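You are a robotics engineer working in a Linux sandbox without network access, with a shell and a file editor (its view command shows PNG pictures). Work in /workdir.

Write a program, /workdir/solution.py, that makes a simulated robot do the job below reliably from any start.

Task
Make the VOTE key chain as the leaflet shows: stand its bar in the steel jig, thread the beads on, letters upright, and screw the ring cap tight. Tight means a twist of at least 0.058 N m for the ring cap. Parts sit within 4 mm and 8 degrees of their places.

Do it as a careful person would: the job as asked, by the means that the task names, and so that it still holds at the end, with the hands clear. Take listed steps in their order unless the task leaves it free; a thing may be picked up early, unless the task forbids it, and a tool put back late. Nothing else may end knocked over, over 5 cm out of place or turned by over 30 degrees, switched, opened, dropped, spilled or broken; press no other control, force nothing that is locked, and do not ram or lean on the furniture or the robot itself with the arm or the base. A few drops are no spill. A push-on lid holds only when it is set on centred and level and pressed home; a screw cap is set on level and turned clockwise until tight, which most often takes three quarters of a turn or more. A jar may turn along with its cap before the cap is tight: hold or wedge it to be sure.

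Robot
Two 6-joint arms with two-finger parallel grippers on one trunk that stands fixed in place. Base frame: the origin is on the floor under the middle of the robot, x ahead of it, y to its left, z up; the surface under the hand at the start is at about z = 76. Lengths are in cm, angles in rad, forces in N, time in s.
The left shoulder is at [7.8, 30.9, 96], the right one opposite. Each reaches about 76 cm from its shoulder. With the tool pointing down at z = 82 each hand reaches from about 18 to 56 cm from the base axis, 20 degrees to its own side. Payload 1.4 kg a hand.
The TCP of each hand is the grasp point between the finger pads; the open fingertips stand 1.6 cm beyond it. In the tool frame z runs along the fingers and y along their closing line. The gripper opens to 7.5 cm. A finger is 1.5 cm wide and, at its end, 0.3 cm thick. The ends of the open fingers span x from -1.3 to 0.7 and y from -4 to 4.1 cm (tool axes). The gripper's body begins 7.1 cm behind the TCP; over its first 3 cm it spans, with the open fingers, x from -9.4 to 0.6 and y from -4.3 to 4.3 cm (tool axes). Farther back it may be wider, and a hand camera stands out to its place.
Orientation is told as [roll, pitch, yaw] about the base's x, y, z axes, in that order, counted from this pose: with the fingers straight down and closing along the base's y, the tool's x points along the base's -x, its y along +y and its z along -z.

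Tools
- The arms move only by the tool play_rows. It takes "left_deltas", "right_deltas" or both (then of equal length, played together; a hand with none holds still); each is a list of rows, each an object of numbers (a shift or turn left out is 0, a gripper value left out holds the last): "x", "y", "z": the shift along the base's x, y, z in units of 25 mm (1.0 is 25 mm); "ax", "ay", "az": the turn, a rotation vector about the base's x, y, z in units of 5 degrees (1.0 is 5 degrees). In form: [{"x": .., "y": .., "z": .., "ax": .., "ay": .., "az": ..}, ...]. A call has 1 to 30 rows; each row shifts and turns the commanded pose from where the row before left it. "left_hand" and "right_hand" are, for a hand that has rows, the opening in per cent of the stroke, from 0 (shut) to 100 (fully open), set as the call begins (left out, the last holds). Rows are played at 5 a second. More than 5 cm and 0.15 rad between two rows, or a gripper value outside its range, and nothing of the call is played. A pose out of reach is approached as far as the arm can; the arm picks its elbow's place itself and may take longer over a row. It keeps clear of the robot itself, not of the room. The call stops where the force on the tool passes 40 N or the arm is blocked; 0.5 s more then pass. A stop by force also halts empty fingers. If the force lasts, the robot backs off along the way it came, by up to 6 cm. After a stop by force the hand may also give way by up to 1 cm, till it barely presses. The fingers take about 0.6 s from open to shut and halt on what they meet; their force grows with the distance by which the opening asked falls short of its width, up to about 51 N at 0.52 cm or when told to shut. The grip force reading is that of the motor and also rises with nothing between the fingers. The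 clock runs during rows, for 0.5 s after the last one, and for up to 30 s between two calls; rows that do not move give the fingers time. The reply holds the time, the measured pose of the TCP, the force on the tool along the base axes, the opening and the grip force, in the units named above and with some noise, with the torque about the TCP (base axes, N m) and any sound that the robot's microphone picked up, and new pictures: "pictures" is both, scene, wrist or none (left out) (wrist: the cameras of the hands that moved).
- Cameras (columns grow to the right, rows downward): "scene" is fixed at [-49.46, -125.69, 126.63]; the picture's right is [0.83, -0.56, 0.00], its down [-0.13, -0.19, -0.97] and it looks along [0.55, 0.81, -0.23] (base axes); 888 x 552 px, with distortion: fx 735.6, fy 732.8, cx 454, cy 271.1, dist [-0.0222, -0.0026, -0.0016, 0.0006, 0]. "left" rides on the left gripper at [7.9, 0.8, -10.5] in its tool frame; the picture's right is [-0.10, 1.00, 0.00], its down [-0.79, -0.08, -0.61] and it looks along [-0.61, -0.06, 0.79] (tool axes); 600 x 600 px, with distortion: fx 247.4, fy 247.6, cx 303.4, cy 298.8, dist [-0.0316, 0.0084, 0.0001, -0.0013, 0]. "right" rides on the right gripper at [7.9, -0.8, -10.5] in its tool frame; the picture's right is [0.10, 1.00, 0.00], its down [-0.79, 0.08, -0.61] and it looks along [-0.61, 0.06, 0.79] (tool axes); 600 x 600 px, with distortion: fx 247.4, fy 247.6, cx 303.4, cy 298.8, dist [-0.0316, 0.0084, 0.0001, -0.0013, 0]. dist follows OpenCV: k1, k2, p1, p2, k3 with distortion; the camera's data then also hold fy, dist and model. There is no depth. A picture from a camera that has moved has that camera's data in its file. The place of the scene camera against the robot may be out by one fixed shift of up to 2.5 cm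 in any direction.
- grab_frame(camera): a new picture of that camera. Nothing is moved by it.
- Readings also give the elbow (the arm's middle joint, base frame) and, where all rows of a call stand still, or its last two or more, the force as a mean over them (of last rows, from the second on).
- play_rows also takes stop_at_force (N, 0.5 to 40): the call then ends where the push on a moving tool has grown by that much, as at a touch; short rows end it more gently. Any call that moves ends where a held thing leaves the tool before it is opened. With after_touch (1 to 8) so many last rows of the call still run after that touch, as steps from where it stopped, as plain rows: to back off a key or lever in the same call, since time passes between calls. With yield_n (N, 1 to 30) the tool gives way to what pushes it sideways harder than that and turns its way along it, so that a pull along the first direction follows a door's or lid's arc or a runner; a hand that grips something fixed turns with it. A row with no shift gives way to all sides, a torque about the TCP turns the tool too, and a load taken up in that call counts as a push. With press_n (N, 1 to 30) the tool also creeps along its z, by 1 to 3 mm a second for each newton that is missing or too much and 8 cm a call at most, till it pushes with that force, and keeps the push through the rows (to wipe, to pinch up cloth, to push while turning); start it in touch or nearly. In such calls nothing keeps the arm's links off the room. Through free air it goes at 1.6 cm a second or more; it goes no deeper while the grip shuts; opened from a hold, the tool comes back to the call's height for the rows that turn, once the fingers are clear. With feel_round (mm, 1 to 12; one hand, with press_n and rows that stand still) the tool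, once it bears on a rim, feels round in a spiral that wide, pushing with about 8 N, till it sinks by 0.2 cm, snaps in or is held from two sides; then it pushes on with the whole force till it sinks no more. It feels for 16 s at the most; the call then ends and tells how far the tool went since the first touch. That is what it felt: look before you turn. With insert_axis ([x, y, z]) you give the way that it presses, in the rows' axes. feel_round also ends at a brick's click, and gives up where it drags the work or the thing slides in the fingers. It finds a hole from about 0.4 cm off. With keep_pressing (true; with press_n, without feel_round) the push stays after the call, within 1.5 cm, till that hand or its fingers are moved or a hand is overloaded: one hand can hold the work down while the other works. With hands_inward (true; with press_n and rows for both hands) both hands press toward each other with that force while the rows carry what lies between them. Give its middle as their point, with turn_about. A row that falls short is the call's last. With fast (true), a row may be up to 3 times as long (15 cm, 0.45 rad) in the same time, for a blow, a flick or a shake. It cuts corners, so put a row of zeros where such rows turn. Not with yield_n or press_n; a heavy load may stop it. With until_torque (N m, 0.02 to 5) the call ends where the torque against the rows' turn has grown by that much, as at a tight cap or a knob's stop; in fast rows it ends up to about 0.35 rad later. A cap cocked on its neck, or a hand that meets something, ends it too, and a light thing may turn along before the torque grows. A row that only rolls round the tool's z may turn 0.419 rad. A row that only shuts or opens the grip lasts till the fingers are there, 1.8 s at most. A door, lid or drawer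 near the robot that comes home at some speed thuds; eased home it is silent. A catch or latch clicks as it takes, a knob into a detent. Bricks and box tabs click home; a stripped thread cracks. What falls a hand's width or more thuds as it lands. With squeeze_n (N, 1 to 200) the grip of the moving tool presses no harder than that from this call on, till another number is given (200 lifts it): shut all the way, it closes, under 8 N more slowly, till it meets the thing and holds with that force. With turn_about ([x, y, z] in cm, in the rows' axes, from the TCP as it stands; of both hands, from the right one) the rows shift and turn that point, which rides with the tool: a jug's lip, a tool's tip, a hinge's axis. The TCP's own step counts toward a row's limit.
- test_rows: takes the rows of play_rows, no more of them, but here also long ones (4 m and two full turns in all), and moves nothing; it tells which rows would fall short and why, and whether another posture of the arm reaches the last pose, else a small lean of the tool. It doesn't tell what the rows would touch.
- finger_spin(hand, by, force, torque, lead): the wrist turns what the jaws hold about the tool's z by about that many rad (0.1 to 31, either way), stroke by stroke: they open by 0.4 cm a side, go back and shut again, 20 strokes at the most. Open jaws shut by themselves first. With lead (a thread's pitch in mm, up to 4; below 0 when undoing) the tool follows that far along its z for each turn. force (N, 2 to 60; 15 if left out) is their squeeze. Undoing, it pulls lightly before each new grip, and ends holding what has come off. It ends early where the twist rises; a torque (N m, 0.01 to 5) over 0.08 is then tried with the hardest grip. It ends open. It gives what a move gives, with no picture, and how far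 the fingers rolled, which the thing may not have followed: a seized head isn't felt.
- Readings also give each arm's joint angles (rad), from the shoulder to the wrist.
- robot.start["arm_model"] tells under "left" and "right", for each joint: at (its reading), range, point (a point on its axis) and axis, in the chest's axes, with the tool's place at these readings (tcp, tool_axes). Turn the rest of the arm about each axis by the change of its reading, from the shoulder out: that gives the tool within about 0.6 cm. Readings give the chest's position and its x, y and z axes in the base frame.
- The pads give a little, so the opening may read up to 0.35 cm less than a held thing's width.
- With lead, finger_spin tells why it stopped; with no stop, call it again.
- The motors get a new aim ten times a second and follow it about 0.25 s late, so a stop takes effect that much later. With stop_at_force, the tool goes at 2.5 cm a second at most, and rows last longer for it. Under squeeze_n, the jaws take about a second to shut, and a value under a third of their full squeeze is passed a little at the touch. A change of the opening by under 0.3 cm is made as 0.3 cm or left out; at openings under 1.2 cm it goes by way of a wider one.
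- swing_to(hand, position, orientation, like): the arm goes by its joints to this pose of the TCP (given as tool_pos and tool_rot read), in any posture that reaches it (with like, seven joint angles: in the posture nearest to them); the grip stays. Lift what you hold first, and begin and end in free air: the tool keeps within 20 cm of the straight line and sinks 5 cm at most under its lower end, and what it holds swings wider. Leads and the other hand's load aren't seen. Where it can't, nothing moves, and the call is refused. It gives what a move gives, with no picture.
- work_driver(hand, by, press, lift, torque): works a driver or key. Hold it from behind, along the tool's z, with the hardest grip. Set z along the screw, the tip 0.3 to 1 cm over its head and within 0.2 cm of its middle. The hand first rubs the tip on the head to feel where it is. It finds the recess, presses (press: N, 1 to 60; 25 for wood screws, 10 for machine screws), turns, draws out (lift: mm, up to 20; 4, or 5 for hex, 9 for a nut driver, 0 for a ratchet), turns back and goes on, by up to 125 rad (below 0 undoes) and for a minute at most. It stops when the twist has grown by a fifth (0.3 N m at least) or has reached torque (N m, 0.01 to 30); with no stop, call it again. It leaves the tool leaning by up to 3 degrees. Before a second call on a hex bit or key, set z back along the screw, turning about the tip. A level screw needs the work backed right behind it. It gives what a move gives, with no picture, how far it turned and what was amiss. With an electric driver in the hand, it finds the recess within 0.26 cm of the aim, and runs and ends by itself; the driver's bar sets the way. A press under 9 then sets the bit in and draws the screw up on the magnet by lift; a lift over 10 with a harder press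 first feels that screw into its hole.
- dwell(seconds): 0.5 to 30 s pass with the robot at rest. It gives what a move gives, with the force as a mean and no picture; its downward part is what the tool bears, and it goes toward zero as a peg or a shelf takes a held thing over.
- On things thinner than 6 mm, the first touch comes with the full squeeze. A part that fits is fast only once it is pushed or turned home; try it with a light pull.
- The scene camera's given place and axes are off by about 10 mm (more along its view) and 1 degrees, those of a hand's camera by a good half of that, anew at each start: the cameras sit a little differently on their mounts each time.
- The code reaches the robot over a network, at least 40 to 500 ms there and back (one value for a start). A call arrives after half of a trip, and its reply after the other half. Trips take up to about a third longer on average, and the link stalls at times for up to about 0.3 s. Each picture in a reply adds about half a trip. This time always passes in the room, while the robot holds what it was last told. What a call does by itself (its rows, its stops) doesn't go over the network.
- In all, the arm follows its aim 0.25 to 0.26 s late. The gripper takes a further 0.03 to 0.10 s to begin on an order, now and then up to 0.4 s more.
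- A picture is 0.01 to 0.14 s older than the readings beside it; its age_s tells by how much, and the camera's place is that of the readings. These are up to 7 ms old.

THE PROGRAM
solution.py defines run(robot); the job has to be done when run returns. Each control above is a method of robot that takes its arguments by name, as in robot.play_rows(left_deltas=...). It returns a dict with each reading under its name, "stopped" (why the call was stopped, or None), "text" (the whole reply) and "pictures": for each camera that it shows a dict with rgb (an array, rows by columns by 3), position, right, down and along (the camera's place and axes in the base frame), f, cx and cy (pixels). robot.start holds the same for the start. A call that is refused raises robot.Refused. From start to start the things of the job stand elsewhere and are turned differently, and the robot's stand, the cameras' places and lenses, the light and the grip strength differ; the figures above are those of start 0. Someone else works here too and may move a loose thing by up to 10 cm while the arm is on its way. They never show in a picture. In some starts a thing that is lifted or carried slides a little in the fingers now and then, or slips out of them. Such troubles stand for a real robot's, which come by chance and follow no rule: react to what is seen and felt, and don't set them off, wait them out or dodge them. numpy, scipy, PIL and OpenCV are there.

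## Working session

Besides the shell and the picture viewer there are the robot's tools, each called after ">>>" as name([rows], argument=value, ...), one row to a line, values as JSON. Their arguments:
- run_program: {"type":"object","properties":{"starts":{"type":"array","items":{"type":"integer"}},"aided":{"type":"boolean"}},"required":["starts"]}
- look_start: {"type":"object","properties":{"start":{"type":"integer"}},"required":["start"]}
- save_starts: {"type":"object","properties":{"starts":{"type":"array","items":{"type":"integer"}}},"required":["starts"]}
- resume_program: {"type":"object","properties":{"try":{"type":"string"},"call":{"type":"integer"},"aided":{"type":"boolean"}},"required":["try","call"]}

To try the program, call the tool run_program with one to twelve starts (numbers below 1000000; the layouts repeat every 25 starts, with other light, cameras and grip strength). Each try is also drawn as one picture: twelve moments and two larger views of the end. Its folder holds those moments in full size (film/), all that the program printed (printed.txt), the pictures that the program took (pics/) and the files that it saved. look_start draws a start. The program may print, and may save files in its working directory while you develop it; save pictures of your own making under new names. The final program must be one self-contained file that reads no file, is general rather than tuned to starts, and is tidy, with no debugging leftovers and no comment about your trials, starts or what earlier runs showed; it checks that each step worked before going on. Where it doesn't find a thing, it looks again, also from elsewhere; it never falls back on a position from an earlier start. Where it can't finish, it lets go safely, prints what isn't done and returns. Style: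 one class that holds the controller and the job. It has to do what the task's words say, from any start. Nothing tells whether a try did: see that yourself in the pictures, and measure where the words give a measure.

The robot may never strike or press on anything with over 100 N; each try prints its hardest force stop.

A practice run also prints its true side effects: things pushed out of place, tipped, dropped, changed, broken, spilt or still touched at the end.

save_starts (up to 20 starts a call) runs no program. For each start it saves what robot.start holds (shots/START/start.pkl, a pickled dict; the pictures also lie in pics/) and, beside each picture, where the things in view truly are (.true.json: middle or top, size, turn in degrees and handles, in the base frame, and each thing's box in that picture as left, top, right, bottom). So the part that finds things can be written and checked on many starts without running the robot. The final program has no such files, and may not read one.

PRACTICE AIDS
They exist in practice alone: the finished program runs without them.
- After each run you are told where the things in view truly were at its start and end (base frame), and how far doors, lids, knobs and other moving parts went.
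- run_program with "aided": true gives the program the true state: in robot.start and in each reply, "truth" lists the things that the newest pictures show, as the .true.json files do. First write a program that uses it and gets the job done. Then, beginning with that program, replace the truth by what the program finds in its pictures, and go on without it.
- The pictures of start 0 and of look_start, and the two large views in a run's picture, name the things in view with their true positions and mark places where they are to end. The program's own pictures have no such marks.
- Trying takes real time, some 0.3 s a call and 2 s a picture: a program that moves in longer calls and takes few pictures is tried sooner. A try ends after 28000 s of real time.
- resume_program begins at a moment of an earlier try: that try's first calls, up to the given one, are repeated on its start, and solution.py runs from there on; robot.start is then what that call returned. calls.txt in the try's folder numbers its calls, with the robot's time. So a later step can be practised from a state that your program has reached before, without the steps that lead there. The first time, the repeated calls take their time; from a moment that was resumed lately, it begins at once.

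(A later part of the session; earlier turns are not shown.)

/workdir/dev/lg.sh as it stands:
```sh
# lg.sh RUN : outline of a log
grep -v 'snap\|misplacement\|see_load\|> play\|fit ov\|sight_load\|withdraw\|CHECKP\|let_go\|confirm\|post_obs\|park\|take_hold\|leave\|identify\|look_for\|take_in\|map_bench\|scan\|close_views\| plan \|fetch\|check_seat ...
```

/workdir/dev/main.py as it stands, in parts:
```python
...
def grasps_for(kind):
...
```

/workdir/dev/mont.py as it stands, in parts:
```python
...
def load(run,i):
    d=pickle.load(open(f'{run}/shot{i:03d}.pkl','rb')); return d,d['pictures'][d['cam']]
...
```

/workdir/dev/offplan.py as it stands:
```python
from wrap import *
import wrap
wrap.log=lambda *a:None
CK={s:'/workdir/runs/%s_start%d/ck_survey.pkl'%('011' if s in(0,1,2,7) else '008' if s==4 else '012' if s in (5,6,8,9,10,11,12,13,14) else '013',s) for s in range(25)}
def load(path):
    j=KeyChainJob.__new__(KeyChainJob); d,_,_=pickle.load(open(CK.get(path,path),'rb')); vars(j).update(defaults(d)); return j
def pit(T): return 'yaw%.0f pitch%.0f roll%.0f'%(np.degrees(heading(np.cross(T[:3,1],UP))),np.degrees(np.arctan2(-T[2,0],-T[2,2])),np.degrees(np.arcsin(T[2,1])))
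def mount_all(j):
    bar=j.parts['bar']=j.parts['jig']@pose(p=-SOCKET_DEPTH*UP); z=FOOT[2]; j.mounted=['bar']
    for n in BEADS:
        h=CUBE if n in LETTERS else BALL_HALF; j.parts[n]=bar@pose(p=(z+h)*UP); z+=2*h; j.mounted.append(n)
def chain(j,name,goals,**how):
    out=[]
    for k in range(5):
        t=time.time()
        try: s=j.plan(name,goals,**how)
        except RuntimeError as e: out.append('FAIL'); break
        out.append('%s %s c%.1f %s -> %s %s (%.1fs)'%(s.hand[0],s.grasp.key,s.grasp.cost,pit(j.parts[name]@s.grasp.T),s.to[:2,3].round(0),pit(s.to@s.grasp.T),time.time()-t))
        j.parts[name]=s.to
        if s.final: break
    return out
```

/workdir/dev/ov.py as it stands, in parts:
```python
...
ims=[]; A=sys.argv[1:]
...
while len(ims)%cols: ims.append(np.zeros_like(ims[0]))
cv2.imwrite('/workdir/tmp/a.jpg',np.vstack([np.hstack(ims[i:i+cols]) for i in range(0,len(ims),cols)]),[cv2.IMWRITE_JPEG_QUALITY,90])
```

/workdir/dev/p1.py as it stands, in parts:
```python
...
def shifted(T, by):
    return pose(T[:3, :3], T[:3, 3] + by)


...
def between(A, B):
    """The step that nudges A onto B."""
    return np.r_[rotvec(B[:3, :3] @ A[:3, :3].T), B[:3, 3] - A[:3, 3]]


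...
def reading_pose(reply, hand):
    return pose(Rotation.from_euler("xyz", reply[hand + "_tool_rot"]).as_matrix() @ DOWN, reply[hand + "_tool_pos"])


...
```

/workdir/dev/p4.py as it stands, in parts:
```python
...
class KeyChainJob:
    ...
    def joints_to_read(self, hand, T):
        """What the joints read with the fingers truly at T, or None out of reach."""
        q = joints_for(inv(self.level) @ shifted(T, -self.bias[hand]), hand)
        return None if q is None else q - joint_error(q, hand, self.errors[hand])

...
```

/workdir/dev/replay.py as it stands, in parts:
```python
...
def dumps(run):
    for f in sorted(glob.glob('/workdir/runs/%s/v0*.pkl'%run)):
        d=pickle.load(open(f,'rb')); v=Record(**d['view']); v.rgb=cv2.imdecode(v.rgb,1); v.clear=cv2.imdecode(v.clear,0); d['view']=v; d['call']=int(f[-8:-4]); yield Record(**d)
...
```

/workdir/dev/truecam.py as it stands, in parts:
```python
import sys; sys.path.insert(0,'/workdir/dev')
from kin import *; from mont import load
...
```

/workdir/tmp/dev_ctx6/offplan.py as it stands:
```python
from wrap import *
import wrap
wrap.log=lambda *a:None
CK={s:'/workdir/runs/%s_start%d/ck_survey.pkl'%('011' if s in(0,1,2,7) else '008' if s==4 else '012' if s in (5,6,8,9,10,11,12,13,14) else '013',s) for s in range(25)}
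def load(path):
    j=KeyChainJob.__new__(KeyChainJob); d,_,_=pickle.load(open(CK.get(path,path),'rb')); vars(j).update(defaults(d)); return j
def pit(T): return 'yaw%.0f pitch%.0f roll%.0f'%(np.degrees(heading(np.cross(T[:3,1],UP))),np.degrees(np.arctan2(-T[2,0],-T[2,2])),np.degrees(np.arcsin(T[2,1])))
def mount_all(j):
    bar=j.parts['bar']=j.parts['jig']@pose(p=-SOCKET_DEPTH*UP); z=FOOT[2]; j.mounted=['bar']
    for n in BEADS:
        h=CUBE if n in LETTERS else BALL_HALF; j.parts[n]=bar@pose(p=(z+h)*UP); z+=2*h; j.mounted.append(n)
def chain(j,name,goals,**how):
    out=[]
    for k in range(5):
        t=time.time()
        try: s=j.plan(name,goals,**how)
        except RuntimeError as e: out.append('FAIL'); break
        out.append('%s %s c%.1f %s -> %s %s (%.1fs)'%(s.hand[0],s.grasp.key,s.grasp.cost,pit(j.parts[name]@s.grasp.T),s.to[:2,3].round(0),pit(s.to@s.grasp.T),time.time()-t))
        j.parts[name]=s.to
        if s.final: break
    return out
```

```bash
cd /workdir; sed -n '/^ 3[67][0-9]/,/^ 404/p' runs/028_start1/log.txt | grep -v "snap\|withdraw" | sed 's/ c *[0-9.]*  */ /; s/ z\[[^]]*\]//g; s/  */ /g' | cut -c1-260 | tail -62
```

```text
 374 670.4 longest_stroke
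 374 670.4 = longest_stroke ({key=(ring flat,25) opening=1.86 cost=0.00},110)
 375 675.7 > play r 21 {'right_hand': 24.8} p [43.38 -7.4 96.06] F [-4.5 -2.5 -2.4] M [-0.01 -0.01 -0.03] w 1.87 0.0 
 375 675.7 take_hold cap right {key=(ring flat,25) opening=1.86 cost=0.00} 50.00
 375 675.7 confirm cap right 0.70
 376 675.7 fit ov156 cap_model r s=0.42 turn 0.0 shift [0.08 0.3 0.16] rda [0.16 0.3 0.02]
 376 675.7 truth cap[44.3 -6.7 91.1] y42.0 t0 err[-0.1 -0. 0.5] dyaw-3 tilt0 | bar[44.3 -6.7 83.2] y-82.0 t0 err[-0.1 -0. 0. ] dyaw1 tilt0
 377 677.0 > play r 3 p [43.54 -7.47 94.54] F [3.6 1.8 0.4] M [-0.05 0.03 -0.03] w 1.87 0.1 
 377 677.0 confirm cap right
 378 677.0 fit ov157 cap_model r s=0.48 turn 0.0 shift [ 0.38 -1.06 -0.27] rda [-1.03 -0.51 -0.03]
 378 677.0 truth cap[44.3 -6.7 91.1] y42.0 t0 err[-0.1 -0. 0.5] dyaw-3 tilt0 | bar[44.3 -6.7 83.2] y-82.0 t0 err[-0.1 -0. 0. ] dyaw1 tilt0
 379 679.0 > play r 6 p [44.06 -7.07 92.49] F [5.3 3.4 1.3] M [-0.03 0.02 -0.02] w 1.87 0.0 
 379 679.0 confirm cap right 0.25
 380 679.0 fit ov158 cap_model r s=0.49 turn 0.0 shift [-0.05 0.74 0.33] rda [0.58 0.57 0.05]
 380 679.0 truth cap[44.3 -6.7 91.1] y42.0 t0 err[-0.1 -0. 0.5] dyaw-3 tilt0 | bar[44.3 -6.7 83.2] y-82.0 t0 err[-0.1 -0. 0. ] dyaw1 tilt0
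 381 680.5 > play r 4 p [44.03 -7.09 92.55] F [6.1 4. 1.2] M [-0.06 0.02 -0.02] w 1.87 0.0 
 381 680.5 confirm cap right 0.25
 382 680.5 fit ov159 cap_model r s=0.49 turn 0.0 shift [-0.07 0.08 0. ] rda [0.11 0.01 0. ]
 382 680.5 truth cap[44.3 -6.7 91.1] y42.0 t0 err[-0.1 -0. 0.5] dyaw-3 tilt0 | bar[44.3 -6.7 83.2] y-82.0 t0 err[-0.1 -0. 0. ] dyaw1 tilt0
 383 682.1 > play r 4 p [44.04 -7.01 92.76] F [1.4 0.3 0.4] M [-0.05 -0.03 0. ] w 1.87 0.0 
 383 682.1 confirm cap right 0.25
 384 682.1 fit ov160 cap_model r s=0.50 turn 0.0 shift [-0.42 0.41 -0.05] rda [ 0.58 -0.05 -0.01]
 384 682.1 truth cap[44.3 -6.7 91.1] y42.0 t0 err[-0.1 -0. 0.5] dyaw-3 tilt0 | bar[44.3 -6.7 83.2] y-82.0 t0 err[-0.1 -0. 0. ] dyaw1 tilt0
 385 684.2 > play r 1 {'squeeze_n': 5.0, 'right_hand': 0.0} p [44.11 -6.93 92.78] F [-1.2 -0.1 -1. ] M [ 0.01 -0.03 0.03] w 0.24 8.2 
 386 685.5 > play r 1 {'squeeze_n': 50.0, 'right_hand': 0.0} p [44.13 -6.92 92.78] F [-0.5 0.1 0.6] M [-0.01 -0.02 0.02] w 0.19 54.6 
 386 685.5 twist [[44.62 -7.64 89. ]] 0 110
 387 691.5 > play r 19 {'until_torque': 0.08} p [44.15 -6.58 92.58] F [4.9 3. 3.7] M [-0.04 -0.02 0.04] w 0.2 55.0 
 387 691.5 let_go right [[44.62 -7.64 88.98]]
 388 692.9 > play r 1 {'right_hand': 15.47} p [44.14 -6.52 92.58] F [ 0.2 -0.5 -0.4] M [-0.02 0.01 0.02] w 1.21 0.1 
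 389 695.1 > play r 8 p [42.55 -3.12 93.23] F [-3.8 -3.4 -1.9] M [ 0.04 -0.05 0.06] w 1.21 0.1 
 389 695.1 longest_stroke
 389 695.1 = longest_stroke ({key=(ring flat,28) opening=1.86 cost=0.00},160)
 390 702.5 > play r 30 {'right_hand': 24.8} p [43.86 -7.62 95.99] F [-6.5 -2.5 -2.6] M [-0.04 -0.05 -0.02] w 1.9 0.1 
 391 703.7 > play r 3 {'right_hand': 24.8} p [43.87 -7.62 96.02] F [-4.1 -2. -1.7] M [-0.05 -0.06 -0.04] w 1.9 0.0 
 391 703.7 take_hold cap right {key=(ring flat,28) opening=1.86 cost=0.00} 50.00
 391 703.7 confirm cap right 0.70
 392 703.7 fit ov161 cap_model r s=0.49 turn 0.0 shift [ 0.5 -0.78 -0.96] rda [-0.14 -1.32 -0.12]
 392 703.7 truth cap[44.3 -6.7 91.1] y-70.0 t0 err[-0.1 -0. 0.3] dyaw-1 tilt0 | bar[44.3 -6.7 83.2] y-82.0 t0 err[-0.1 -0. 0. ] dyaw1 tilt0
 393 705.0 > play r 3 p [43.91 -7.35 94.69] F [4. 2. 7.7] M [-0.06 -0.01 -0.06] w 1.9 0.1 
 393 705.0 confirm cap right
 394 705.0 fit ov162 cap_model r s=0.36 turn 0.0 shift [2.17 0.94 0.34] rda [-2.38 0.22 0.05]
 394 705.0 truth cap[44.5 -6.4 91.1] y-69.0 t2 err[-2.1 -3. 0.3] dyaw-2 tilt0 | bar[44.4 -6.6 83.2] y-82.0 t2 err[-1.1 -1. 0. ] dyaw1 tilt0
 395 707.1 > play r 7 p [45.37 -5.57 93.94] F [-1.4 -1. 18. ] M [ 0.08 -0.15 -0.04] w 1.9 1.2 
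 395 707.1 confirm cap right 0.25
 396 707.1 fit ov163 cap_model r s=0.00 turn 0.0 shift [ 0.43 0.1 -0.12] rda [-0.41 -0.2 -0.02]
 396 707.1 = confirm False
 396 707.1 truth cap[46. -4.6 90.9] y-65.0 t12 err[-17.5 -20.7 2.3] dyaw-6 tilt0 | bar[45. -5.8 83.2] y-80.0 t12 err[-7.3 -8.9 0. ] dyaw-1 tilt0
 397 708.9 > play r 5 p [45.35 -5.82 93.81] F [ 1.6 1. 18.3] M [ 0.14 -0.21 0.01] w 1.92 1.5 
 397 708.9 confirm cap right 0.25
 398 708.9 fit ov164 cap_model r s=-0.00 turn 0.0 shift [ 0.81 -0.18 -0.67] rda [-0.53 -0.92 -0.1 ]
 398 708.9 = confirm False
 398 708.9 truth cap[46. -4.6 90.9] y-64.0 t11 err[-17.5 -20.7 2.3] dyaw-7 tilt0 | bar[45. -5.8 83.2] y-80.0 t11 err[-7.3 -8.9 0. ] dyaw-1 tilt0
 399 710.9 > play r 6 p [45.34 -5.74 93.18] F [ 1.8 0.3 28.8] M [ 0.26 -0.39 0.03] w 1.94 2.1 
 399 710.9 confirm cap right 0.25
 400 710.9 fit ov165 cap_model r s=0.00 turn 0.0 shift [ 0.52 0.06 -0.22] rda [-0.47 -0.31 -0.03]
 400 710.9 = confirm False
 400 710.9 truth cap[46.1 -4.7 90.9] y-64.0 t12 err[-18.5 -19.7 2.3] dyaw-7 tilt0 | bar[45.1 -5.9 83.1] y-80.0 t12 err[-8.2 -7.9 1. ] dyaw-1 tilt0
 401 713.1 > play r 1 {'squeeze_n': 5.0, 'right_hand': 0.0} p [43.3 -8.74 90.77] F [-1.1 -1. 1.6] M [ 0.05 -0.03 0.03] w 0.0 16.8 
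 402 713.8 > play r 1 {'squeeze_n': 50.0, 'right_hand': 0.0} p [43.26 -8.82 90.76] F [-0.6 -0.6 1. ] M [0.07 0. 0.04] w 0.0 15.8 
 402 713.8 let_go right
 403 714.8 > play r 1 {'right_hand': 15.47} p [43.13 -8.91 90.63] F [1.4 0. 1. ] M [0.06 0. 0.04] w 1.21 0.0 
 404 717.2 > play r 9 p [ 44.99 -12.43 90.49] F [-6.7 -0.8 -1.6] M [ 0.04 -0.01 -0.03] w 1.21 0.0 
```

```bash
cd /workdir; cat dev/replay.py dev/ov.py; cat > dev/vw.py <<'E'
# vw.py RUN call.. [-z half]: dumped views (rotated upright, cropped round the fingers) -> tmp/a.jpg
import sys,pickle,cv2,numpy as np
sys.path.insert(0,'/workdir/dev'); from main import *
run=sys.argv[1]; full='-f' in sys.argv; ims=[]
for c in [a for a in sys.argv[2:] if a[0]!='-']:
    d=pickle.load(open('/workdir/runs/%s/v%04d.pkl'%(run,int(c)),'rb')); im=cv2.imdecode(d['view']['rgb'],1)
    if not full: im=cv2.resize(im[160:400,180:420],None,fx=1.75,fy=1.75,interpolation=cv2.INTER_CUBIC)
    im=np.ascontiguousarray(im[::-1,::-1,::-1]); cv2.putText(im,c+d['view']['hand'][0],(5,18),0,0.6,(0,200,255),2); ims.append(im)
n=2 if full else 3
while len(ims)%n and len(ims)>n: ims.append(ims[0]*0)
cv2.imwrite('/workdir/tmp/a.jpg',np.vstack([np.hstack(ims[i:i+n]) for i in range(0,len(ims),n)]))
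E
./py dev/vw.py 028_start1 376 378 380 392 394 396
```

```text
# rebuilds a run's first survey from its pictures (cached in tmp/map_RUN.pkl) and loads its dumped views
from offplan import *
import json,wrap as W
def pic(run,name):
    f='/workdir/runs/%s/pics/%s'%(run,name); d=json.load(open(f+'.json')); d['rgb']=cv2.imread(f+'.png')[:,:,::-1].copy(); return d
def rebuild(run):
    c='/workdir/tmp/map_%s.pkl'%run
    if os.path.exists(c):
        j=KeyChainJob.__new__(KeyChainJob); vars(j).update(pickle.load(open(c,'rb'))); return j
    ck=glob.glob('/workdir/runs/%s/ck_survey0_*.pkl'%run)[0]; j=load(ck); n=int(ck.split('_')[-1][:-4]); old=j.board; G=j.G
    views=[]
    for f in sorted(glob.glob('/workdir/runs/%s/pics/*.json'%run)):
        name=os.path.basename(f)[:-5]; k,h=name.split('_')[:2]
        if 0<int(k)<=n+1 and h in HANDS:
            p=pic(run,name); q=joints_for(camera_pose(p)@inv(j.mount[h]),h)
            views.append(Record(hand=h,rgb=p['rgb'],lens=j.lens[h],q=q,mount=j.mount[h],T=j.tool_at(h,q)@j.eye(h),clear=hand_mask(j.lens[h],j.eye(h),7.5,j.size)))
    j.high,j.views,j.pairs=views[:14],[],[]
    j.take_in(views,(4,3,2,1.5,1,0.7,0.5,0.5))
    D=old@inv(j.board); j.level=D@j.level; j.shift_views(D); j.board=old
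    pickle.dump(vars(j),open(c,'wb')); return j
def dumps(run):
    for f in sorted(glob.glob('/workdir/runs/%s/v0*.pkl'%run)):
        d=pickle.load(open(f,'rb')); v=Record(**d['view']); v.rgb=cv2.imdecode(v.rgb,1); v.clear=cv2.imdecode(v.clear,0); d['view']=v; d['call']=int(f[-8:-4]); yield Record(**d)
def truth_of(d,name,T):
    ts=[t for t in d.truth if t['name']==NAMES[name.split()[-1]]]
    return min(ts,key=lambda t:norm(mid(name,T)-apply(d.G,t['centre'])),default=None)
import sys,glob,cv2,numpy as np
# ov.py RUN a b [RUN a b ...] -> tmp/a.jpg
ims=[]; A=sys.argv[1:]
for k in range(0,len(A),3):
    for i in range(int(A[k+1]),int(A[k+2])+1):
        f='/workdir/runs/%s/ov%03d.jpg'%(A[k],i); im=cv2.imread(f) if glob.glob(f) else None
        if im is not None: ims+=[im[:,x:x+220] for x in range(0,im.shape[1],220)]
cols=min(6,len(ims))
while len(ims)%cols: ims.append(np.zeros_like(ims[0]))
cv2.imwrite('/workdir/tmp/a.jpg',np.vstack([np.hstack(ims[i:i+cols]) for i in range(0,len(ims),cols)]),[cv2.IMWRITE_JPEG_QUALITY,90])
```

View /workdir/tmp/a.jpg

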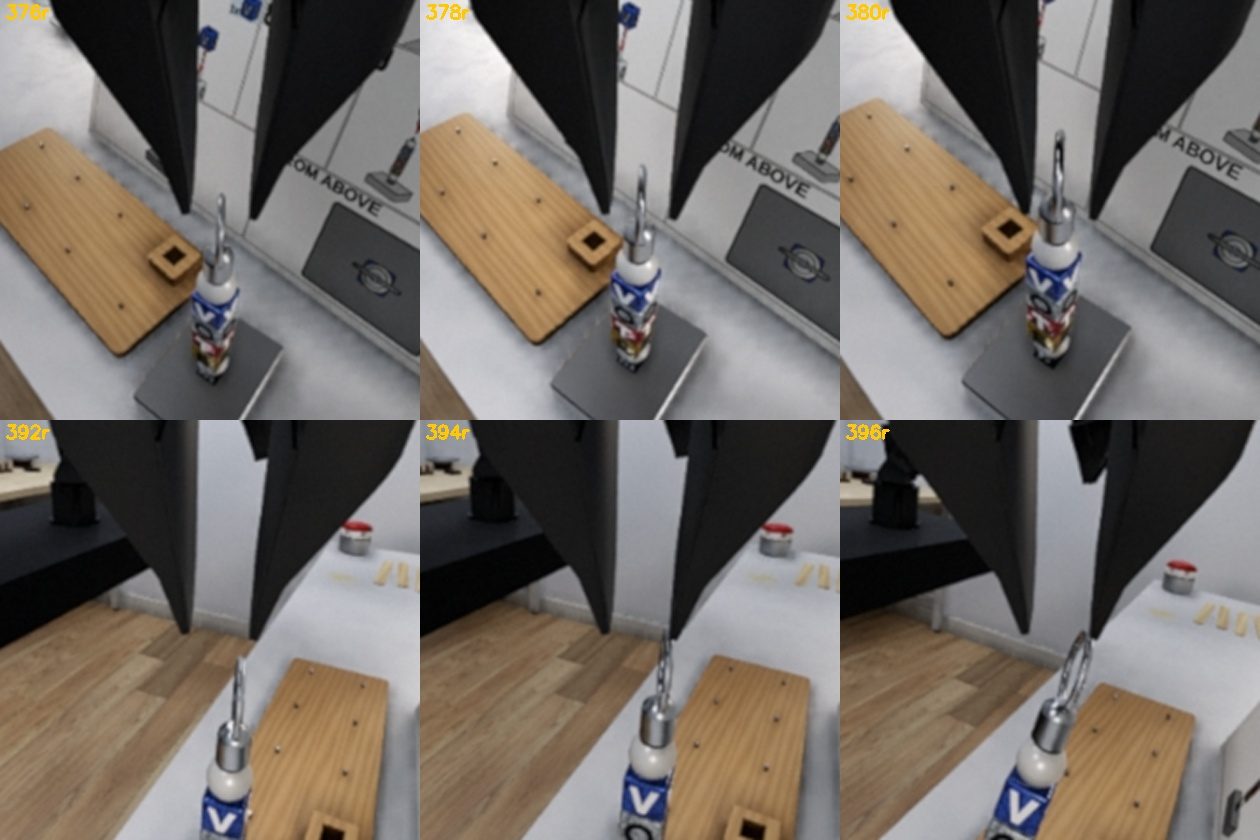

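```bash
cd /workdir; cat > /tmp/t6.py <<'E'
from replay import *
j=load(glob.glob('/workdir/runs/028_start1/ck_set_cap*')[0])
for d in dumps('028_start1'):
    if d.call in (376,378,380,382,384,392,394):
        key=('ring flat',25 if d.call<390 else 28)
        T=d.tools['right']
        o=min([o for o in grasps_for('cap') if o.key==key],key=lambda o:norm((d.parts['cap']@o.T-T)[:3,:3]))
        g=d.parts['cap']@o.T; e=between(g,T)
        print(d.call,'off',e[3:]*10,'rot',e[:3]*57.3,'q',d.view.q,'dq',(d.view.q-j.joints_to_read('right',shifted(g,e[5]*UP)))*57.3)
E
./py /tmp/t6.py; ls runs/028_start1/ck*
```

```text
376 off [-7.71 -6.72 34.65] rot [-0.12 -0.47 -0.5 ] q [ 0.55  0.76  0.85  1.4   0.01 -0.14] dq [-0.15 -4.3   7.62 -3.52 -0.38  0.33]
378 off [-6.28 -7.91 19.27] rot [-0.42  0.09 -0.49] q [ 0.55  0.76  0.9   1.35  0.01 -0.14] dq [-0.35 -2.78  4.94 -1.81 -0.35  0.1 ]
380 off [-1.42 -3.2  -1.02] rot [-0.46  0.14 -0.37] q [ 0.55  0.79  0.94  1.3   0.01 -0.14] dq [-0.28 -0.24  0.52  0.23 -0.37  0.05]
382 off [-1.68 -4.13 -0.75] rot [-0.46  0.14 -0.37] q [ 0.55  0.79  0.94  1.3   0.01 -0.14] dq [-0.27 -0.29  0.54  0.25 -0.37  0.07]
384 off [-1.48 -3.4   1.35] rot [-0.35  0.01 -0.26] q [ 0.55  0.79  0.93  1.3   0.01 -0.14] dq [-0.18 -0.33  0.63  0.02 -0.37  0.11]
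392 off [-4.83 -6.51 35.92] rot [-0.21 -0.33 -0.27] q [ 0.44  0.64  1.05  1.39  0.51 -1.47] dq [-0.24 -2.16  3.59 -1.62 -0.63 -0.05]
394 off [-4.98 -3.18 23.56] rot [ 0.74 -0.47 -0.12] q [ 0.44  0.64  1.12  1.32  0.52 -1.47] dq [-0.31 -2.21  4.07 -2.44  0.25 -0.25]
runs/028_start1/ck_set_cap8_328.pkl
runs/028_start1/ck_stand_bar1_84.pkl
runs/028_start1/ck_survey0_64.pkl
runs/028_start1/ck_survey7_556.pkl
runs/028_start1/ck_survey7_677.pkl
runs/028_start1/ck_thread2_112.pkl
runs/028_start1/ck_thread3_167.pkl
runs/028_start1/ck_thread4_196.pkl
runs/028_start1/ck_thread5_231.pkl
runs/028_start1/ck_thread6_264.pkl
runs/028_start1/ck_thread7_308.pkl
```

```bash
cd /workdir; sed -n '/^ 308/,/^ 374/p' runs/028_start1/log.txt | grep "> play\|= longest\|pick\|feed\|twist" | sed 's/ c *[0-9.]*  */ /; s/ z\[[^]]*\]//g; s/  */ /g' | cut -c1-200; cat > /tmp/t6.py <<'E'
from replay import *
for f in sorted(glob.glob('/workdir/runs/028_start*/ck_*'),key=lambda f:(f.split('/')[3],int(f[:-4].split('_')[-1]))):
    d=pickle.load(open(f,'rb'))[0]
    print(f[14:].ljust(36),*[between(reading_pose(d['reply'],h),d['command'][h])*np.repeat([57.3,10],3) for h in HANDS])
E
./py /tmp/t6.py
```

```text
 308 561.4 pick cap left {key=(barrel,36,7) opening=2.48 cost=0.00}
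 309 570.7 > play l 17 {'left_hand': 33.07} p [38.76 12.35 81.87] F [ 2.2 -1.3 0.4] M [ 0.04 0. -0.05] w 2.65 0.0 
 311 572.3 > play l 4 p [38.67 12.35 79.67] F [-0.1 -0.3 2.4] M [ 0.03 0.03 -0.04] w 2.65 0.1 
 313 574.4 > play l 7 p [38.68 12.34 77.59] F [-0.9 -0.5 1.4] M [ 0.03 0.03 -0.04] w 2.65 0.1 
 315 576.4 > play l 1 {'squeeze_n': 5.0, 'left_hand': 0.0} p [38.68 12.27 77.53] F [-0.2 0.2 -0.8] M [-0.01 0.01 -0.03] w 1.22 9.0 
 316 577.6 > play l 1 {'squeeze_n': 35.0, 'left_hand': 0.0} p [38.68 12.27 77.53] F [-0.7 -0.3 -0.2] M [-0.01 0. -0.03] w 1.17 29.7 
 317 579.6 > play l 7 p [38.74 12.31 80.32] F [ 0.1 -0.8 -2.6] M [-0.04 -0.04 0.03] w 1.17 29.6 
 318 579.6 feed left [[44.62 -7.64 89.6 ]] [[44.62 -7.64 89.25]] {} 0.67 0.25 0.09
 319 585.3 > play l 23 p [45. -5.88 90.93] F [ 0.8 -0.2 1.9] M [0.01 0.08 0.02] w 1.17 29.0 
 320 588.7 > play r 13 p [ 42.22 -10.43 101.06] F [ 0.5 -0.5 0.4] M [-0.06 0.02 -0.03] w 2.7 0.1 
 321 590.3 > play l 5 p [44.93 -5.86 89.61] F [0.5 0.6 1.4] M [0. 0.09 0.01] w 1.17 29.4 
 324 593.0 > play l 8 p [44.95 -5.86 88.25] F [-0.2 -0.5 2.9] M [0.07 0.13 0.03] w 1.17 29.7 
 325 593.9 > play l 1 {'left_hand': 29.07} p [44.95 -5.85 88.2 ] F [-2.2 0.7 3. ] M [0.04 0.01 0.03] w 2.18 0.1 
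 326 596.4 > play l 9 p [43.4 -2.14 88.19] F [ 1.7 -2.5 -4.3] M [-0.01 0. 0.03] w 2.18 0.1 
 329 601.8 > play l 20 p [28.78 42.14 96.48] F [ 0.7 -0.1 -1.8] M [ 0. -0.05 0.05] w 2.18 0.1 
 329 601.8 = longest_stroke ({key=(ring edges,28) opening=4.16 cost=0.00},90)
 330 604.3 > play r 8 {'right_hand': 55.47} p [43.89 -7.45 96.03] F [-4.9 -2.1 -1.5] M [ 0.04 -0.05 -0.02] w 4.22 0.0 
 332 605.7 > play r 3 p [43.84 -7.54 94.61] F [ 2.2 -0.3 1.6] M [ 0.02 0.05 -0.01] w 4.22 0.1 
 334 607.9 > play r 7 p [44.17 -7.12 92.56] F [ 1.7 -0.3 0. ] M [ 0.02 0.09 -0.01] w 4.22 0.1 
 336 609.4 > play r 4 p [44.21 -7.07 92.62] F [2.2 0.7 1. ] M [0. 0.04 0.05] w 4.22 0.0 
 338 611.0 > play r 4 p [44.19 -7.11 92.46] F [4.2 0.8 1.3] M [0.02 0.08 0. ] w 4.22 0.0 
 340 613.3 > play r 1 {'squeeze_n': 5.0, 'right_hand': 0.0} p [44.33 -7.13 92.33] F [-0.3 0. 0.4] M [ 0. -0.02 -0.01] w 2.98 6.8 
 341 614.5 > play r 1 {'squeeze_n': 50.0, 'right_hand': 0.0} p [44.34 -7.14 92.33] F [-0.1 -0.7 0.4] M [-0.03 0.01 0.02] w 2.89 50.4 
 341 614.5 twist [[44.62 -7.64 89.08]] 0 90
 342 619.0 > play r 15 {'until_torque': 0.08} p [44. -6.69 92.35] F [-3.9 -1.2 -0.1] M [ 0.04 -0.02 0.1 ] w 2.87 50.5 
 343 620.4 > play r 1 {'right_hand': 51.47} p [44.02 -6.71 92.38] F [-0.5 0.2 0.4] M [ 0.03 0.01 -0.03] w 3.88 0.0 
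 344 622.6 > play r 8 p [40.04 -7.9 92.21] F [4.1 2.7 0.7] M [-0.01 -0.03 -0.01] w 3.88 0.1 
 344 622.6 = longest_stroke ({key=(ring flat,28) opening=1.86 cost=0.00},150)
 345 627.3 > play r 17 {'right_hand': 24.8} p [43.83 -7.7 95.93] F [-5.4 -2.7 -1.8] M [-0.03 -0.04 -0.02] w 1.89 0.1 
 347 628.7 > play r 3 p [43.88 -7.77 94.47] F [-1.8 -0.6 1.3] M [-0.05 0.04 0. ] w 1.89 0.0 
 349 630.9 > play r 7 p [44.31 -7.44 92.36] F [-0.1 0.9 2.5] M [-0.09 0.02 -0.01] w 1.89 0.0 
 351 632.4 > play r 4 p [44.29 -7.39 92.49] F [0.6 1.1 1.2] M [-0.04 0. 0.03] w 1.89 0.1 
 353 634.0 > play r 4 p [44.27 -7.36 92.37] F [2. 0.7 1.3] M [-0.04 0.04 -0.01] w 1.89 0.1 
 355 635.8 > play r 1 {'squeeze_n': 5.0, 'right_hand': 0.0} p [44.4 -7.21 92.32] F [4.3 2. 2.2] M [-0.01 0.06 0.01] w 0.2 55.3 
 356 637.0 > play r 1 {'squeeze_n': 50.0, 'right_hand': 0.0} p [44.43 -7.27 92.27] F [4.3 1.5 3.1] M [-0.09 -0.01 -0.03] w 0.2 55.2 
 356 637.0 twist [[44.62 -7.64 89.06]] 0 150
 357 644.6 > play r 25 {'until_torque': 0.08} p [43.77 -6.42 92.31] F [-5.2 -4.7 0.6] M [0.13 0.11 0.07] w 0.2 54.9 
 358 646.0 > play r 1 {'right_hand': 15.47} p [43.77 -6.41 92.32] F [1.9 0.7 1.4] M [-0.01 0. 0. ] w 1.21 0.2 
 359 648.5 > play r 9 p [41.21 -3.61 92.34] F [0.7 0.6 0.6] M [-0.05 -0.03 0.02] w 1.21 0.1 
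 359 648.5 = longest_stroke ({key=(ring edges,28) opening=4.16 cost=0.00},90)
 360 653.1 > play r 18 {'right_hand': 55.47} p [43.53 -7.64 95.93] F [0.9 1.8 1.5] M [-0.04 0.04 -0.07] w 4.2 0.2 
 362 654.5 > play r 3 p [43.57 -7.52 94.58] F [1.2 0.6 1.2] M [-0.01 0.03 -0.04] w 4.2 0.0 
 364 656.6 > play r 7 p [43.75 -7. 92.55] F [ 0.1 -0.2 1.1] M [-0.02 0.05 0.01] w 4.2 0.0 
 366 658.2 > play r 4 p [43.72 -6.96 92.53] F [1.6 0.4 1.2] M [-0.01 0.04 0.03] w 4.2 0.1 
 368 659.8 > play r 4 p [43.79 -6.91 92.48] F [2. 1. 1.4] M [-0.01 -0.01 0.03] w 4.2 0.2 
 370 661.5 > play r 1 {'squeeze_n': 5.0, 'right_hand': 0.0} p [43.96 -6.8 92.45] F [2.3 1.2 2.2] M [-0.02 0.02 -0.01] w 2.98 3.4 
 371 662.4 > play r 1 {'squeeze_n': 50.0, 'right_hand': 0.0} p [43.94 -6.79 92.44] F [-4.3 -2.9 1.1] M [ 0.06 -0.05 -0.01] w 2.87 53.3 
 371 662.4 twist [[44.62 -7.64 89.02]] 0 90
 372 666.8 > play r 15 {'until_torque': 0.08} p [44.01 -6.49 92.48] F [-2.9 -4.8 0.7] M [0.05 0.03 0.08] w 2.87 53.8 
 373 668.1 > play r 1 {'right_hand': 51.47} p [44.04 -6.53 92.48] F [0.9 2.1 0.3] M [0.01 0.03 0. ] w 3.88 0.1 
 374 670.4 > play r 8 p [41.42 -3.82 92.48] F [-2.8 -2.8 -0.3] M [-0.01 -0.04 0. ] w 3.88 0.1 
028_start1/ck_survey0_64.pkl         [ 0.15 -0.31  0.52  0.96  0.61  0.85] [ 0.03  0.39  0.4  -0.07  0.22 -0.11]
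028_start1/ck_stand_bar1_84.pkl      [ 0.12 -0.29 -0.06  1.62 -0.17  1.03] [-0.31 -0.43 -0.28  0.76 -0.34 -0.72]
028_start1/ck_thread2_112.pkl        [-0.11  0.31 -0.13 -0.47  1.52 -0.02] [-0.44 -0.06 -0.03  0.02 -1.46 -0.79]
028_start1/ck_thread3_167.pkl        [ 0.39 -0.08  0.29  1.81  3.11  2.6 ] [-0.2  -0.11  0.33  2.38 -1.78 -1.04]
028_start1/ck_thread4_196.pkl        [ 0.22 -0.4   0.18  3.28  2.54  1.79] [-0.31 -0.25  0.51  0.98  0.12 -1.44]
028_start1/ck_thread5_231.pkl        [ 0.18 -0.21  0.31  3.23  3.27  2.41] [-0.36 -0.35  0.39  3.28 -0.48 -0.74]
028_start1/ck_thread6_264.pkl        [ 0.25 -0.23  0.29  3.88  4.93  3.65] [-0.28 -0.26  0.56  2.68 -1.48  0.66]
028_start1/ck_thread7_308.pkl        [ 0.21 -0.1   0.17  2.86  4.42  1.13] [-0.47 -0.29  0.39  1.74 -0.74  2.4 ]
028_start1/ck_set_cap8_328.pkl       [0.27 0.02 0.2  5.69 6.29 2.71] [-0.16 -0.29 -0.22  1.03 -0.92  0.65]
028_start1/ck_survey7_556.pkl        [-1.41 -0.08  0.13  2.15  1.7   1.75] [ 0.42 -0.05  0.5   2.55 -0.54  0.72]
028_start1/ck_survey7_677.pkl        [-1.42  0.7   0.    1.5   1.87  2.09] [ 0.23 -0.16 -0.31  2.48 -1.17  2.01]
028_start19/ck_survey0_64.pkl        [-0.58 -0.01 -0.07  0.23 -0.78 -0.12] [-0.57  0.1  -0.29 -1.08 -1.48  0.49]
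028_start19/ck_stand_bar1_96.pkl     [ 0.16 -0.3  -0.    0.62  0.04  0.22] [ 0.26 -0.16  0.39  2.09  0.49 -1.4 ]
028_start19/ck_thread2_124.pkl       [ 0.35 -0.28  0.31  2.88  1.97  0.24] [-0.45 -0.31  0.36  1.   -1.98  1.77]
028_start19/ck_thread3_158.pkl       [ 0.27 -0.09  0.4   3.06  1.18 -2.89] [-0.32 -0.17  0.28  0.67 -1.15  2.44]
028_start19/ck_thread4_211.pkl       [ 0.03  0.07  0.53  3.39  1.59 -1.3 ] [-0.42 -0.07  0.25  1.19  0.45  0.39]
028_start19/ck_survey4_283.pkl       [ 0.54  0.26  0.19  4.56  2.48 -2.19] [-0.59  0.05 -0.32 -0.56  1.12 -1.44]
028_start19/ck_thread5_328.pkl       [ 0.14 -0.3   0.27  6.41  2.64  0.62] [-0.37 -0.02  0.15  0.88 -1.27  0.45]
028_start19/ck_thread6_400.pkl       [ 0.4   0.14  0.2   4.46  3.69 -0.61] [-0.55 -0.24  0.1   0.55 -1.77  3.08]
028_start19/ck_survey6_568.pkl       [ 0.8   0.32  0.47  6.67  4.6  -2.63] [-0.19  0.18  0.13  0.79  1.56 -1.32]
028_start19/ck_thread7_631.pkl       [ 0.12  0.01  0.51  5.49  6.58 -3.59] [-0.55 -0.29 -0.06  1.55 -0.18  1.5 ]
028_start19/ck_set_cap8_655.pkl      [ 0.52  0.19  0.37  7.33  7.93 -2.32] [-0.67 -0.4   0.33  0.53 -0.76  2.66]
028_start2/ck_survey0_120.pkl        [ 0.15 -0.29  0.48  2.74 -0.17  2.91] [-0.39  0.01 -0.09 -0.09  0.25 -0.13]
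028_start2/ck_survey0_208.pkl        [ 0.27 -0.22  0.41  1.26  0.18  0.76] [-0.15  0.12  0.04 -1.24 -0.95 -1.34]
028_start2/ck_stand_bar1_228.pkl     [-0.12 -0.26  0.02  1.56 -0.89  1.93] [-0.43 -0.17 -0.22 -0.53 -1.68 -1.05]
028_start20/ck_survey0_70.pkl        [-0.03 -0.05  0.08  1.43 -0.58 -0.65] [-0.09  0.2  -0.26 -0.59 -0.47 -0.65]
028_start20/ck_stand_bar1_104.pkl    [ 0.01 -0.18  0.41  0.68  0.53  1.17] [-0.27  0.04 -0.23  0.61  2.71 -0.18]
028_start20/ck_thread2_131.pkl       [-0.05  0.1   0.18 -2.01 -0.44 -1.77] [-0.21 -0.06 -0.18  3.4  -1.49 -2.16]
028_start20/ck_thread3_165.pkl       [-0.3   0.11  0.43 -1.24  0.7   0.03] [ 0.06  0.23  0.11 -1.49  1.26 -0.91]
028_start20/ck_thread4_213.pkl       [-0.4  -0.2   0.38  0.61 -0.51  1.65] [-0.11  0.18  0.11  2.01 -1.94 -1.21]
028_start20/ck_thread5_238.pkl       [-0.06 -0.22  0.24 -0.86  0.32  0.37] [-0.23  0.4   0.06  4.12  0.59 -1.11]
028_start20/ck_thread6_270.pkl       [-0.23  0.04  0.62 -2.04  0.92 -1.22] [-0.14  0.28  0.27  4.01 -3.14 -2.41]
028_start20/ck_thread7_295.pkl       [-0.02 -0.21  0.56 -2.19  1.63 -0.05] [-0.27  0.09 -0.    0.21 -4.64  2.73]
028_start20/ck_survey7_396.pkl       [-0.2  -0.04  0.38 -2.89  2.52 -2.17] [-0.09  0.12 -0.26 -1.28 -1.07 -0.08]
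028_start20/ck_set_cap8_424.pkl      [ 0.31  0.4   0.09 -2.44  2.08 -1.38] [-0.45  0.16  0.08  0.27 -0.76  3.16]
```

```bash
cd /workdir; grep -v "snap\|withdraw" runs/028_start2/log.txt | sed 's/ c *[0-9.]*  */ /; s/ z\[[^]]*\]//g; s/  */ /g' | cut -c1-230 | sed -n '1,40p'
```

```text
 0 0.0 survey
 0 0.0 scan
 21 27.9 = scan list14
 21 27.9 take_in list14 list12
 21 27.9 map_bench
 21 27.9 identify (bar) list14 ([54.16 -8.54 78.3 ]) 0.30
 21 27.9 = identify ()
 21 27.9 close_views
 41 89.2 park left
 64 144.1 = close_views list21
 64 144.1 take_in list21 list9
 64 144.1 map_bench
 64 144.1 identify (bar) list35 ([54.22 -8.39 78.3 ]) 0.30
 64 144.1 = identify ()
 64 144.1 look_for list8 (list14,list35) list35
 64 144.1 identify list8 list35 list21 0.42
 64 144.1 = identify ([57.57 -8.13 76.8 ])
 64 144.1 identify list8 list35 list8 0.42
 64 144.1 = identify ()
 70 185.5 identify list8 ({hand=right},{hand=right},{hand=right}) ([57.57 -8.13 76.8 ]) 0.36
 70 185.5 = identify ([57.57 -8.13 76.8 ])
 70 185.5 = look_for False
 84 220.6 park right
 93 244.4 park left
 114 298.2 look_for list8 (list21) list21
 114 298.2 identify list8 list21 list15 0.42
 114 298.2 = identify ([57.57 -8.33 76.8 ])
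 120 341.3 identify list8 ({hand=right},{hand=right},{hand=right}) ([57.57 -8.33 76.8 ]) 0.36
 120 341.3 = identify ([57.57 -8.33 76.8 ])
 120 341.3 = look_for False
 120 341.3 ERR mm jig [ 0 -1 0] bar [ 0 -1 0] first round [0 0 1] T [0 1 0] cap [0 1 1] V [0 1 1] E [0 0 1] O [1 1 0]
 120 341.3 CHECKPOINT survey0_120 call 120
 120 341.3 stand_bar
 120 341.3 fetch bar list4 80.20
 120 341.3 plan bar list4 80.20 set
 120 341.3 = plan {key=(right,(shaft,28,1)) grasp={key=(shaft,28,1) opening=2.00 cost=0.00} to=[[ 48.99 -17.76 76.8 ]] final=True}
 120 341.3 pick bar right {key=(shaft,28,1) opening=2.00 cost=0.00}
 121 348.1 > play r 4 {'right_hand': 26.67} p [53.17 -8.95 91.41] F [-4.1 -2.4 -1.1] M [ 0. -0.02 0.04] w 2.04 0.0 
 121 348.1 take_hold bar right {key=(shaft,28,1) opening=2.00 cost=0.00}
 121 348.1 confirm bar right 0.70
```

```bash
cd /workdir; sed -n '/^ 228/,$p' runs/028_start2/log.txt | grep -v "snap\|withdraw\|see_load\|sight_load" | sed 's/ c *[0-9.]*  */ /; s/ z\[[^]]*\]//g; s/  */ /g; s/| bar\[.*//' | cut -c1-200
```

```text
 228 603.7 check_seated bar ({hand=right},{hand=left})
 228 603.7 CHECKPOINT stand_bar1_228 call 228
 228 603.7 TRUTH jig[ 48.9 -24.3 77.1] y-159.0 t0 err[ 0.3 -0.2 0. ] dyaw-2 tilt0 
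 228 603.7 thread first round
 228 603.7 fetch first round list144 92.30
 228 603.7 plan first round list144 92.30 set
 228 603.7 = plan {key=(right,(waist,30)) grasp={key=(waist,30) opening=3.00 cost=0.00} to=[[ 49.75 -24.03 80.15]] final=True}
 228 603.7 pick first round right {key=(waist,30) opening=3.00 cost=0.00}
 228 603.7 park left
 229 640.2 > play l 20 p [30.21 41.61 96.99] F [2. 1.1 1.4] M [-0.01 -0.03 0.02] w 7.5 0.0 
 230 646.9 > play r 26 {'right_hand': 40.0} p [52.74 -6.46 82.38] F [-5.7 -1.1 1.2] M [-0.05 0.06 -0.03] w 2.98 0.1 
 230 646.9 take_hold first round right {key=(waist,30) opening=3.00 cost=0.00}
 230 646.9 confirm first round right 0.70
 231 646.9 fit ov24 round_model r s=0.58 turn 0.0 shift [ 1.39 -0.4 -0.83] rda [-1.31 -1.03 -0. ]
 231 646.9 truth first round[53.5 -5.3 77.5] y105.0 t0 err[-0.6 -0.2 0.4] dyaw44 tilt0 
 232 649.4 > play r 4 p [53. -6.33 79.77] F [0.6 0.3 1.8] M [-0.05 0.04 -0.04] w 2.98 0.0 
 232 649.4 confirm first round right
 233 649.4 fit ov25 round_model r s=0.49 turn 0.0 shift [-0.4 0.31 0.95] rda [ 0.32 1.03 -0. ]
 233 649.4 truth first round[53.5 -5.3 77.5] y105.0 t0 err[-0.6 -0.2 0.4] dyaw44 tilt0 
 234 652.3 > play r 6 p [53.13 -6.22 77.77] F [-1.5 -0.8 2.3] M [-0.03 0.03 0.01] w 2.98 0.0 
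 234 652.3 confirm first round right 0.25
 235 652.3 fit ov26 round_model r s=0.33 turn 0.0 shift [ 0.22 -0.02 -0.19] rda [-0.21 -0.21 0. ]
 235 652.3 truth first round[53.5 -5.3 77.5] y105.0 t0 err[-0.6 -0.2 0.4] dyaw44 tilt0 
 236 655.6 > play r 1 {'squeeze_n': 5.0, 'right_hand': 0.0} p [53.09 -6.15 77.76] F [-0.5 -0.1 2.3] M [-0.07 0. -0.01] w 1.72 6.9 
 237 657.2 > play r 1 {'squeeze_n': 35.0, 'right_hand': 0.0} p [53.1 -6.15 77.77] F [-0.2 -1. 0.7] M [-0.05 0.03 -0.02] w 1.66 30.5 
 238 659.7 > play r 7 p [53.08 -6.12 80.53] F [-2.3 -0.3 -1.3] M [ 0.01 -0.06 0. ] w 1.66 30.8 
 239 659.7 fit ov27 round_model r s=0.64 turn 0.0 shift [-1.53 -0.14 -0.26] rda [ 1.55 -0.16 0. ]
 239 659.7 truth first round[53.4 -5.3 80.2] y105.0 t0 err[-1.8 0.2 0.7] dyaw44 tilt0 
 239 659.7 = fetch (right,[[ 49.75 -24.03 80.15]])
 239 659.7 feed right [[ 49.75 -24.03 90.3 ]] [[ 49.75 -24.03 80.15]] {} 1.10 0.60 0.12
 240 665.4 > play r 17 p [ 48.39 -24.31 92.13] F [ 3. -0.1 0.3] M [-0.01 0.04 0.07] w 1.66 30.6 
 240 665.4 post_observer right [ 49.75 -24.03 90.6 ] ([[ 49.22 -24.41 91.31]],[[ 49.22 -24.41 93.31]],[[ 49.22 -24.41 81.16]])
 241 671.5 > play l 23 p [ 48.4 -13.2 98.87] F [-4.6 2.8 -1. ] M [0.01 0.01 0.05] w 7.5 0.0 
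 242 673.4 > play r 5 p [ 48.54 -24.4 90.88] F [-0.3 0.4 1.1] M [-0.01 0.03 0.05] w 1.66 30.7 
 243 673.4 fit ov28 round_model r s=0.50 turn 0.0 shift [ 0.1 -0.33 -0.32] rda [-0.32 -0.35 0. ]
 243 673.4 truth first round[ 48.8 -24.2 90.9] y38.0 t1 err[-0.1 -0.4 0.6] dyaw43 tilt0 
 243 673.4 fit ov29 stack_model([], 7.8000 r s=0.59 turn 0.0 shift [0.44 0.05 1.43] rda [-0.24 1.46 -0.23]
 244 673.4 fit ov30 stack_model([], 7.8000 l s=0.77 turn 0.0 shift [-2.85 -0.72 1.03] rda [-2.82 1.33 -0.09]
 244 673.4 fit ov31 round_model l s=0.35 turn 0.0 shift [-3.87 -1.99 0.4 ] rda [-3.97 1.16 1.4 ]
 244 673.4 truth first round[ 48.8 -24.3 90.9] y38.0 t1 err[-4.4 -1.4 -0.4] dyaw43 tilt0 
 245 677.3 > play r 7 p [ 49.09 -24.34 91.16] F [-0.1 0.6 1.5] M [-0.01 0.05 0.01] w 1.66 30.8 
 246 677.3 fit ov32 round_model r s=0.29 turn 0.0 shift [-0.17 -0.89 -2.95] rda [-0.53 -3.04 0. ]
 246 677.3 truth first round[ 49.4 -24.2 91.2] y38.0 t1 err[-5.1 -2.8 -3.5] dyaw43 tilt0 
 246 677.3 fit ov33 stack_model([], 7.8000 r s=0.59 turn 0.0 shift [-0.29 0.07 -0.72] rda [ 0.24 -0.73 0.12]
 247 677.3 fit ov34 stack_model([], 7.8000 l s=0.76 turn 0.0 shift [-2.85 -0.71 1.02] rda [-2.82 1.33 -0.09]
 247 677.3 fit ov35 round_model l s=0.37 turn 0.0 shift [ 3.39 1.7 -0.6 ] rda [ 3.47 -1.23 -1.11]
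 247 677.3 truth first round[ 49.4 -24.2 91.2] y38.0 t1 err[-1.4 -1.1 -3.4] dyaw43 tilt0 
 248 681.0 > play r 6 p [ 48.67 -24.41 91.29] F [2.4 0.2 1.3] M [-0.03 0.1 -0.02] w 1.66 30.9 
 249 681.0 fit ov36 round_model r s=0.39 turn 0.0 shift [ 0.36 -0.88 -0.31] rda [-0.93 -0.37 -0. ]
 249 681.0 truth first round[ 48.9 -24.2 91.2] y38.0 t1 err[-0.2 -2.7 -2.5] dyaw43 tilt0 
 249 681.0 fit ov37 stack_model([], 7.8000 r s=0.58 turn 0.0 shift [0.3 0.08 0.96] rda [-0.12 0.99 -0.15]
 250 681.0 fit ov38 stack_model([], 7.8000 l s=0.75 turn 0.0 shift [-2.84 -0.64 0.83] rda [-2.82 1.12 -0.08]
 250 681.0 fit ov39 round_model l s=0.28 turn 0.0 shift [ 0.41 0.19 -0.17] rda [ 0.41 -0.24 -0.1 ]
 250 681.0 truth first round[ 48.9 -24.2 91.2] y38.0 t1 err[-0.5 -2.7 -3.4] dyaw43 tilt0 
 251 684.7 > play r 6 p [ 48.68 -24.23 91.38] F [-0.1 -0.5 1.7] M [0.02 0.05 0.04] w 1.66 30.5 
 252 684.7 fit ov40 round_model r s=0.35 turn 0.0 shift [ 0.28 -1.02 -0.93] rda [-0.98 -1.01 -0. ]
 252 684.7 truth first round[ 49. -24.2 91.4] y38.0 t1 err[-1.1 -1.9 -5.5] dyaw43 tilt0 
 252 684.7 fit ov41 stack_model([], 7.8000 r s=0.57 turn 0.0 shift [-0.49 1.61 0.84] rda [ 1.6 0.97 -0.13]
 253 684.7 fit ov42 stack_model([], 7.8000 l s=0.75 turn 0.0 shift [-3.02 -0.67 0.84] rda [-3. 1.15 -0.08]
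 253 684.7 fit ov43 round_model l s=0.13 turn 0.0 shift [0.22 0.14 0.42] rda [ 0.27 0.35 -0.22]
 253 684.7 truth first round[ 49. -24.2 91.3] y38.0 t1 err[-0.7 -3.5 -5.3] dyaw43 tilt0 
 254 688.4 > play r 6 p [ 48.76 -23.95 91.65] F [-0.4 -0.6 1.6] M [0. 0.04 0.05] w 1.66 31.1 
 255 691.4 > play r 10 p [ 49.18 -24.05 90.21] F [ 2.5 -0.5 3.2] M [-0.04 0.05 0.02] w 1.66 31.1 
 256 696.9 > play r 23 {'stop_at_force': 20.0} p [ 49.12 -23.86 80.88] F [1.4 0.4 3.3] M [-0.03 0.07 0.07] w 1.66 30.9 
 256 696.9 leave right True
 256 696.9 let_go right [[ 49.75 -24.03 79.9 ]]
 257 698.2 > play r 1 {'right_hand': 36.0} p [ 48.81 -23.96 80.57] F [-2.8 0. 1.3] M [ 0.07 -0.07 0.03] w 2.68 0.1 
 258 700.8 > play r 8 p [ 46.37 -25.26 83.23] F [ 2.8 0.9 -1.9] M [ 0.04 -0.04 -0.05] w 2.68 0.0 
 260 700.8 check_seated first round ({hand=right},{hand=left})
 260 700.8 park right
 261 705.9 > play r 10 p [ 29.17 -41.35 96.76] F [-0.7 0.8 -1.4] M [ 0.01 -0.03 -0.06] w 2.68 0.1 
 262 709.1 > play l 10 p [ 49.36 -24.08 88.01] F [-5. 5.8 0.5] M [ 0.05 0.03 -0.03] w 7.5 0.1 
 263 709.1 park left
 264 717.4 > play l 30 p [34.51 40.08 97.54] F [2.8 1.4 1.3] M [-0.05 0. 0.01] w 7.5 0.0 
 265 718.9 > play l 3 p [30.23 41.38 96.87] F [3.2 1.1 0. ] M [ 0.01 -0.01 0.05] w 7.5 0.0 
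 266 722.1 > play r 10 p [ 45.43 -24.51 84. ] F [ 0.6 -0.2 1.6] M [0. 0.08 0.01] w 2.68 0.1 
 268 727.8 > play r 16 p [ 47.88 -27.89 84.34] F [-3.9 0.9 -0.8] M [-0.04 0. 0. ] w 2.68 0.0 
 270 730.3 > play r 2 p [ 47.89 -27.89 84.34] F [-3.5 0.7 0.6] M [-0.05 -0.03 -0.03] w 2.68 0.1 
 272 736.0 > play r 16 p [ 45.39 -24.7 84.08] F [0.6 0. 2. ] M [-0.01 0.05 0.01] w 2.68 0.1 
 274 740.9 > play r 13 p [ 48.1 -21.36 84.57] F [-3.6 -2.1 0.4] M [0.04 0. 0.04] w 2.68 0.0 
 275 740.9 = check_seated False
 275 740.9 !! RuntimeError('the first round is not to be seen in its place') @ thread>leave
 275 740.9 recover
 275 740.9 survey
 275 740.9 scan
 303 791.7 = scan list14
 303 791.7 take_in list14 list12
 303 791.7 map_bench
 303 791.7 !! RuntimeError('the jig is not to be seen') @ survey>map_bench
 303 791.7 recover
 303 791.7 stand_clear
 303 791.7 park right
 304 810.8 > play r 8 p [ 28.83 -41.43 96.47] F [-0.4 0.6 -0.8] M [-0.01 0.01 -0.05] w 2.68 0.1 
 304 810.8 park left
 305 813.8 > play l 9 p [30.12 41.57 96.76] F [1.8 1.2 1. ] M [ 0.06 -0.03 0.02] w 7.5 0.0 
```

```bash
cd /workdir; python3 dev/ov.py 028_start2 26 43
```

```text
(no output)
```

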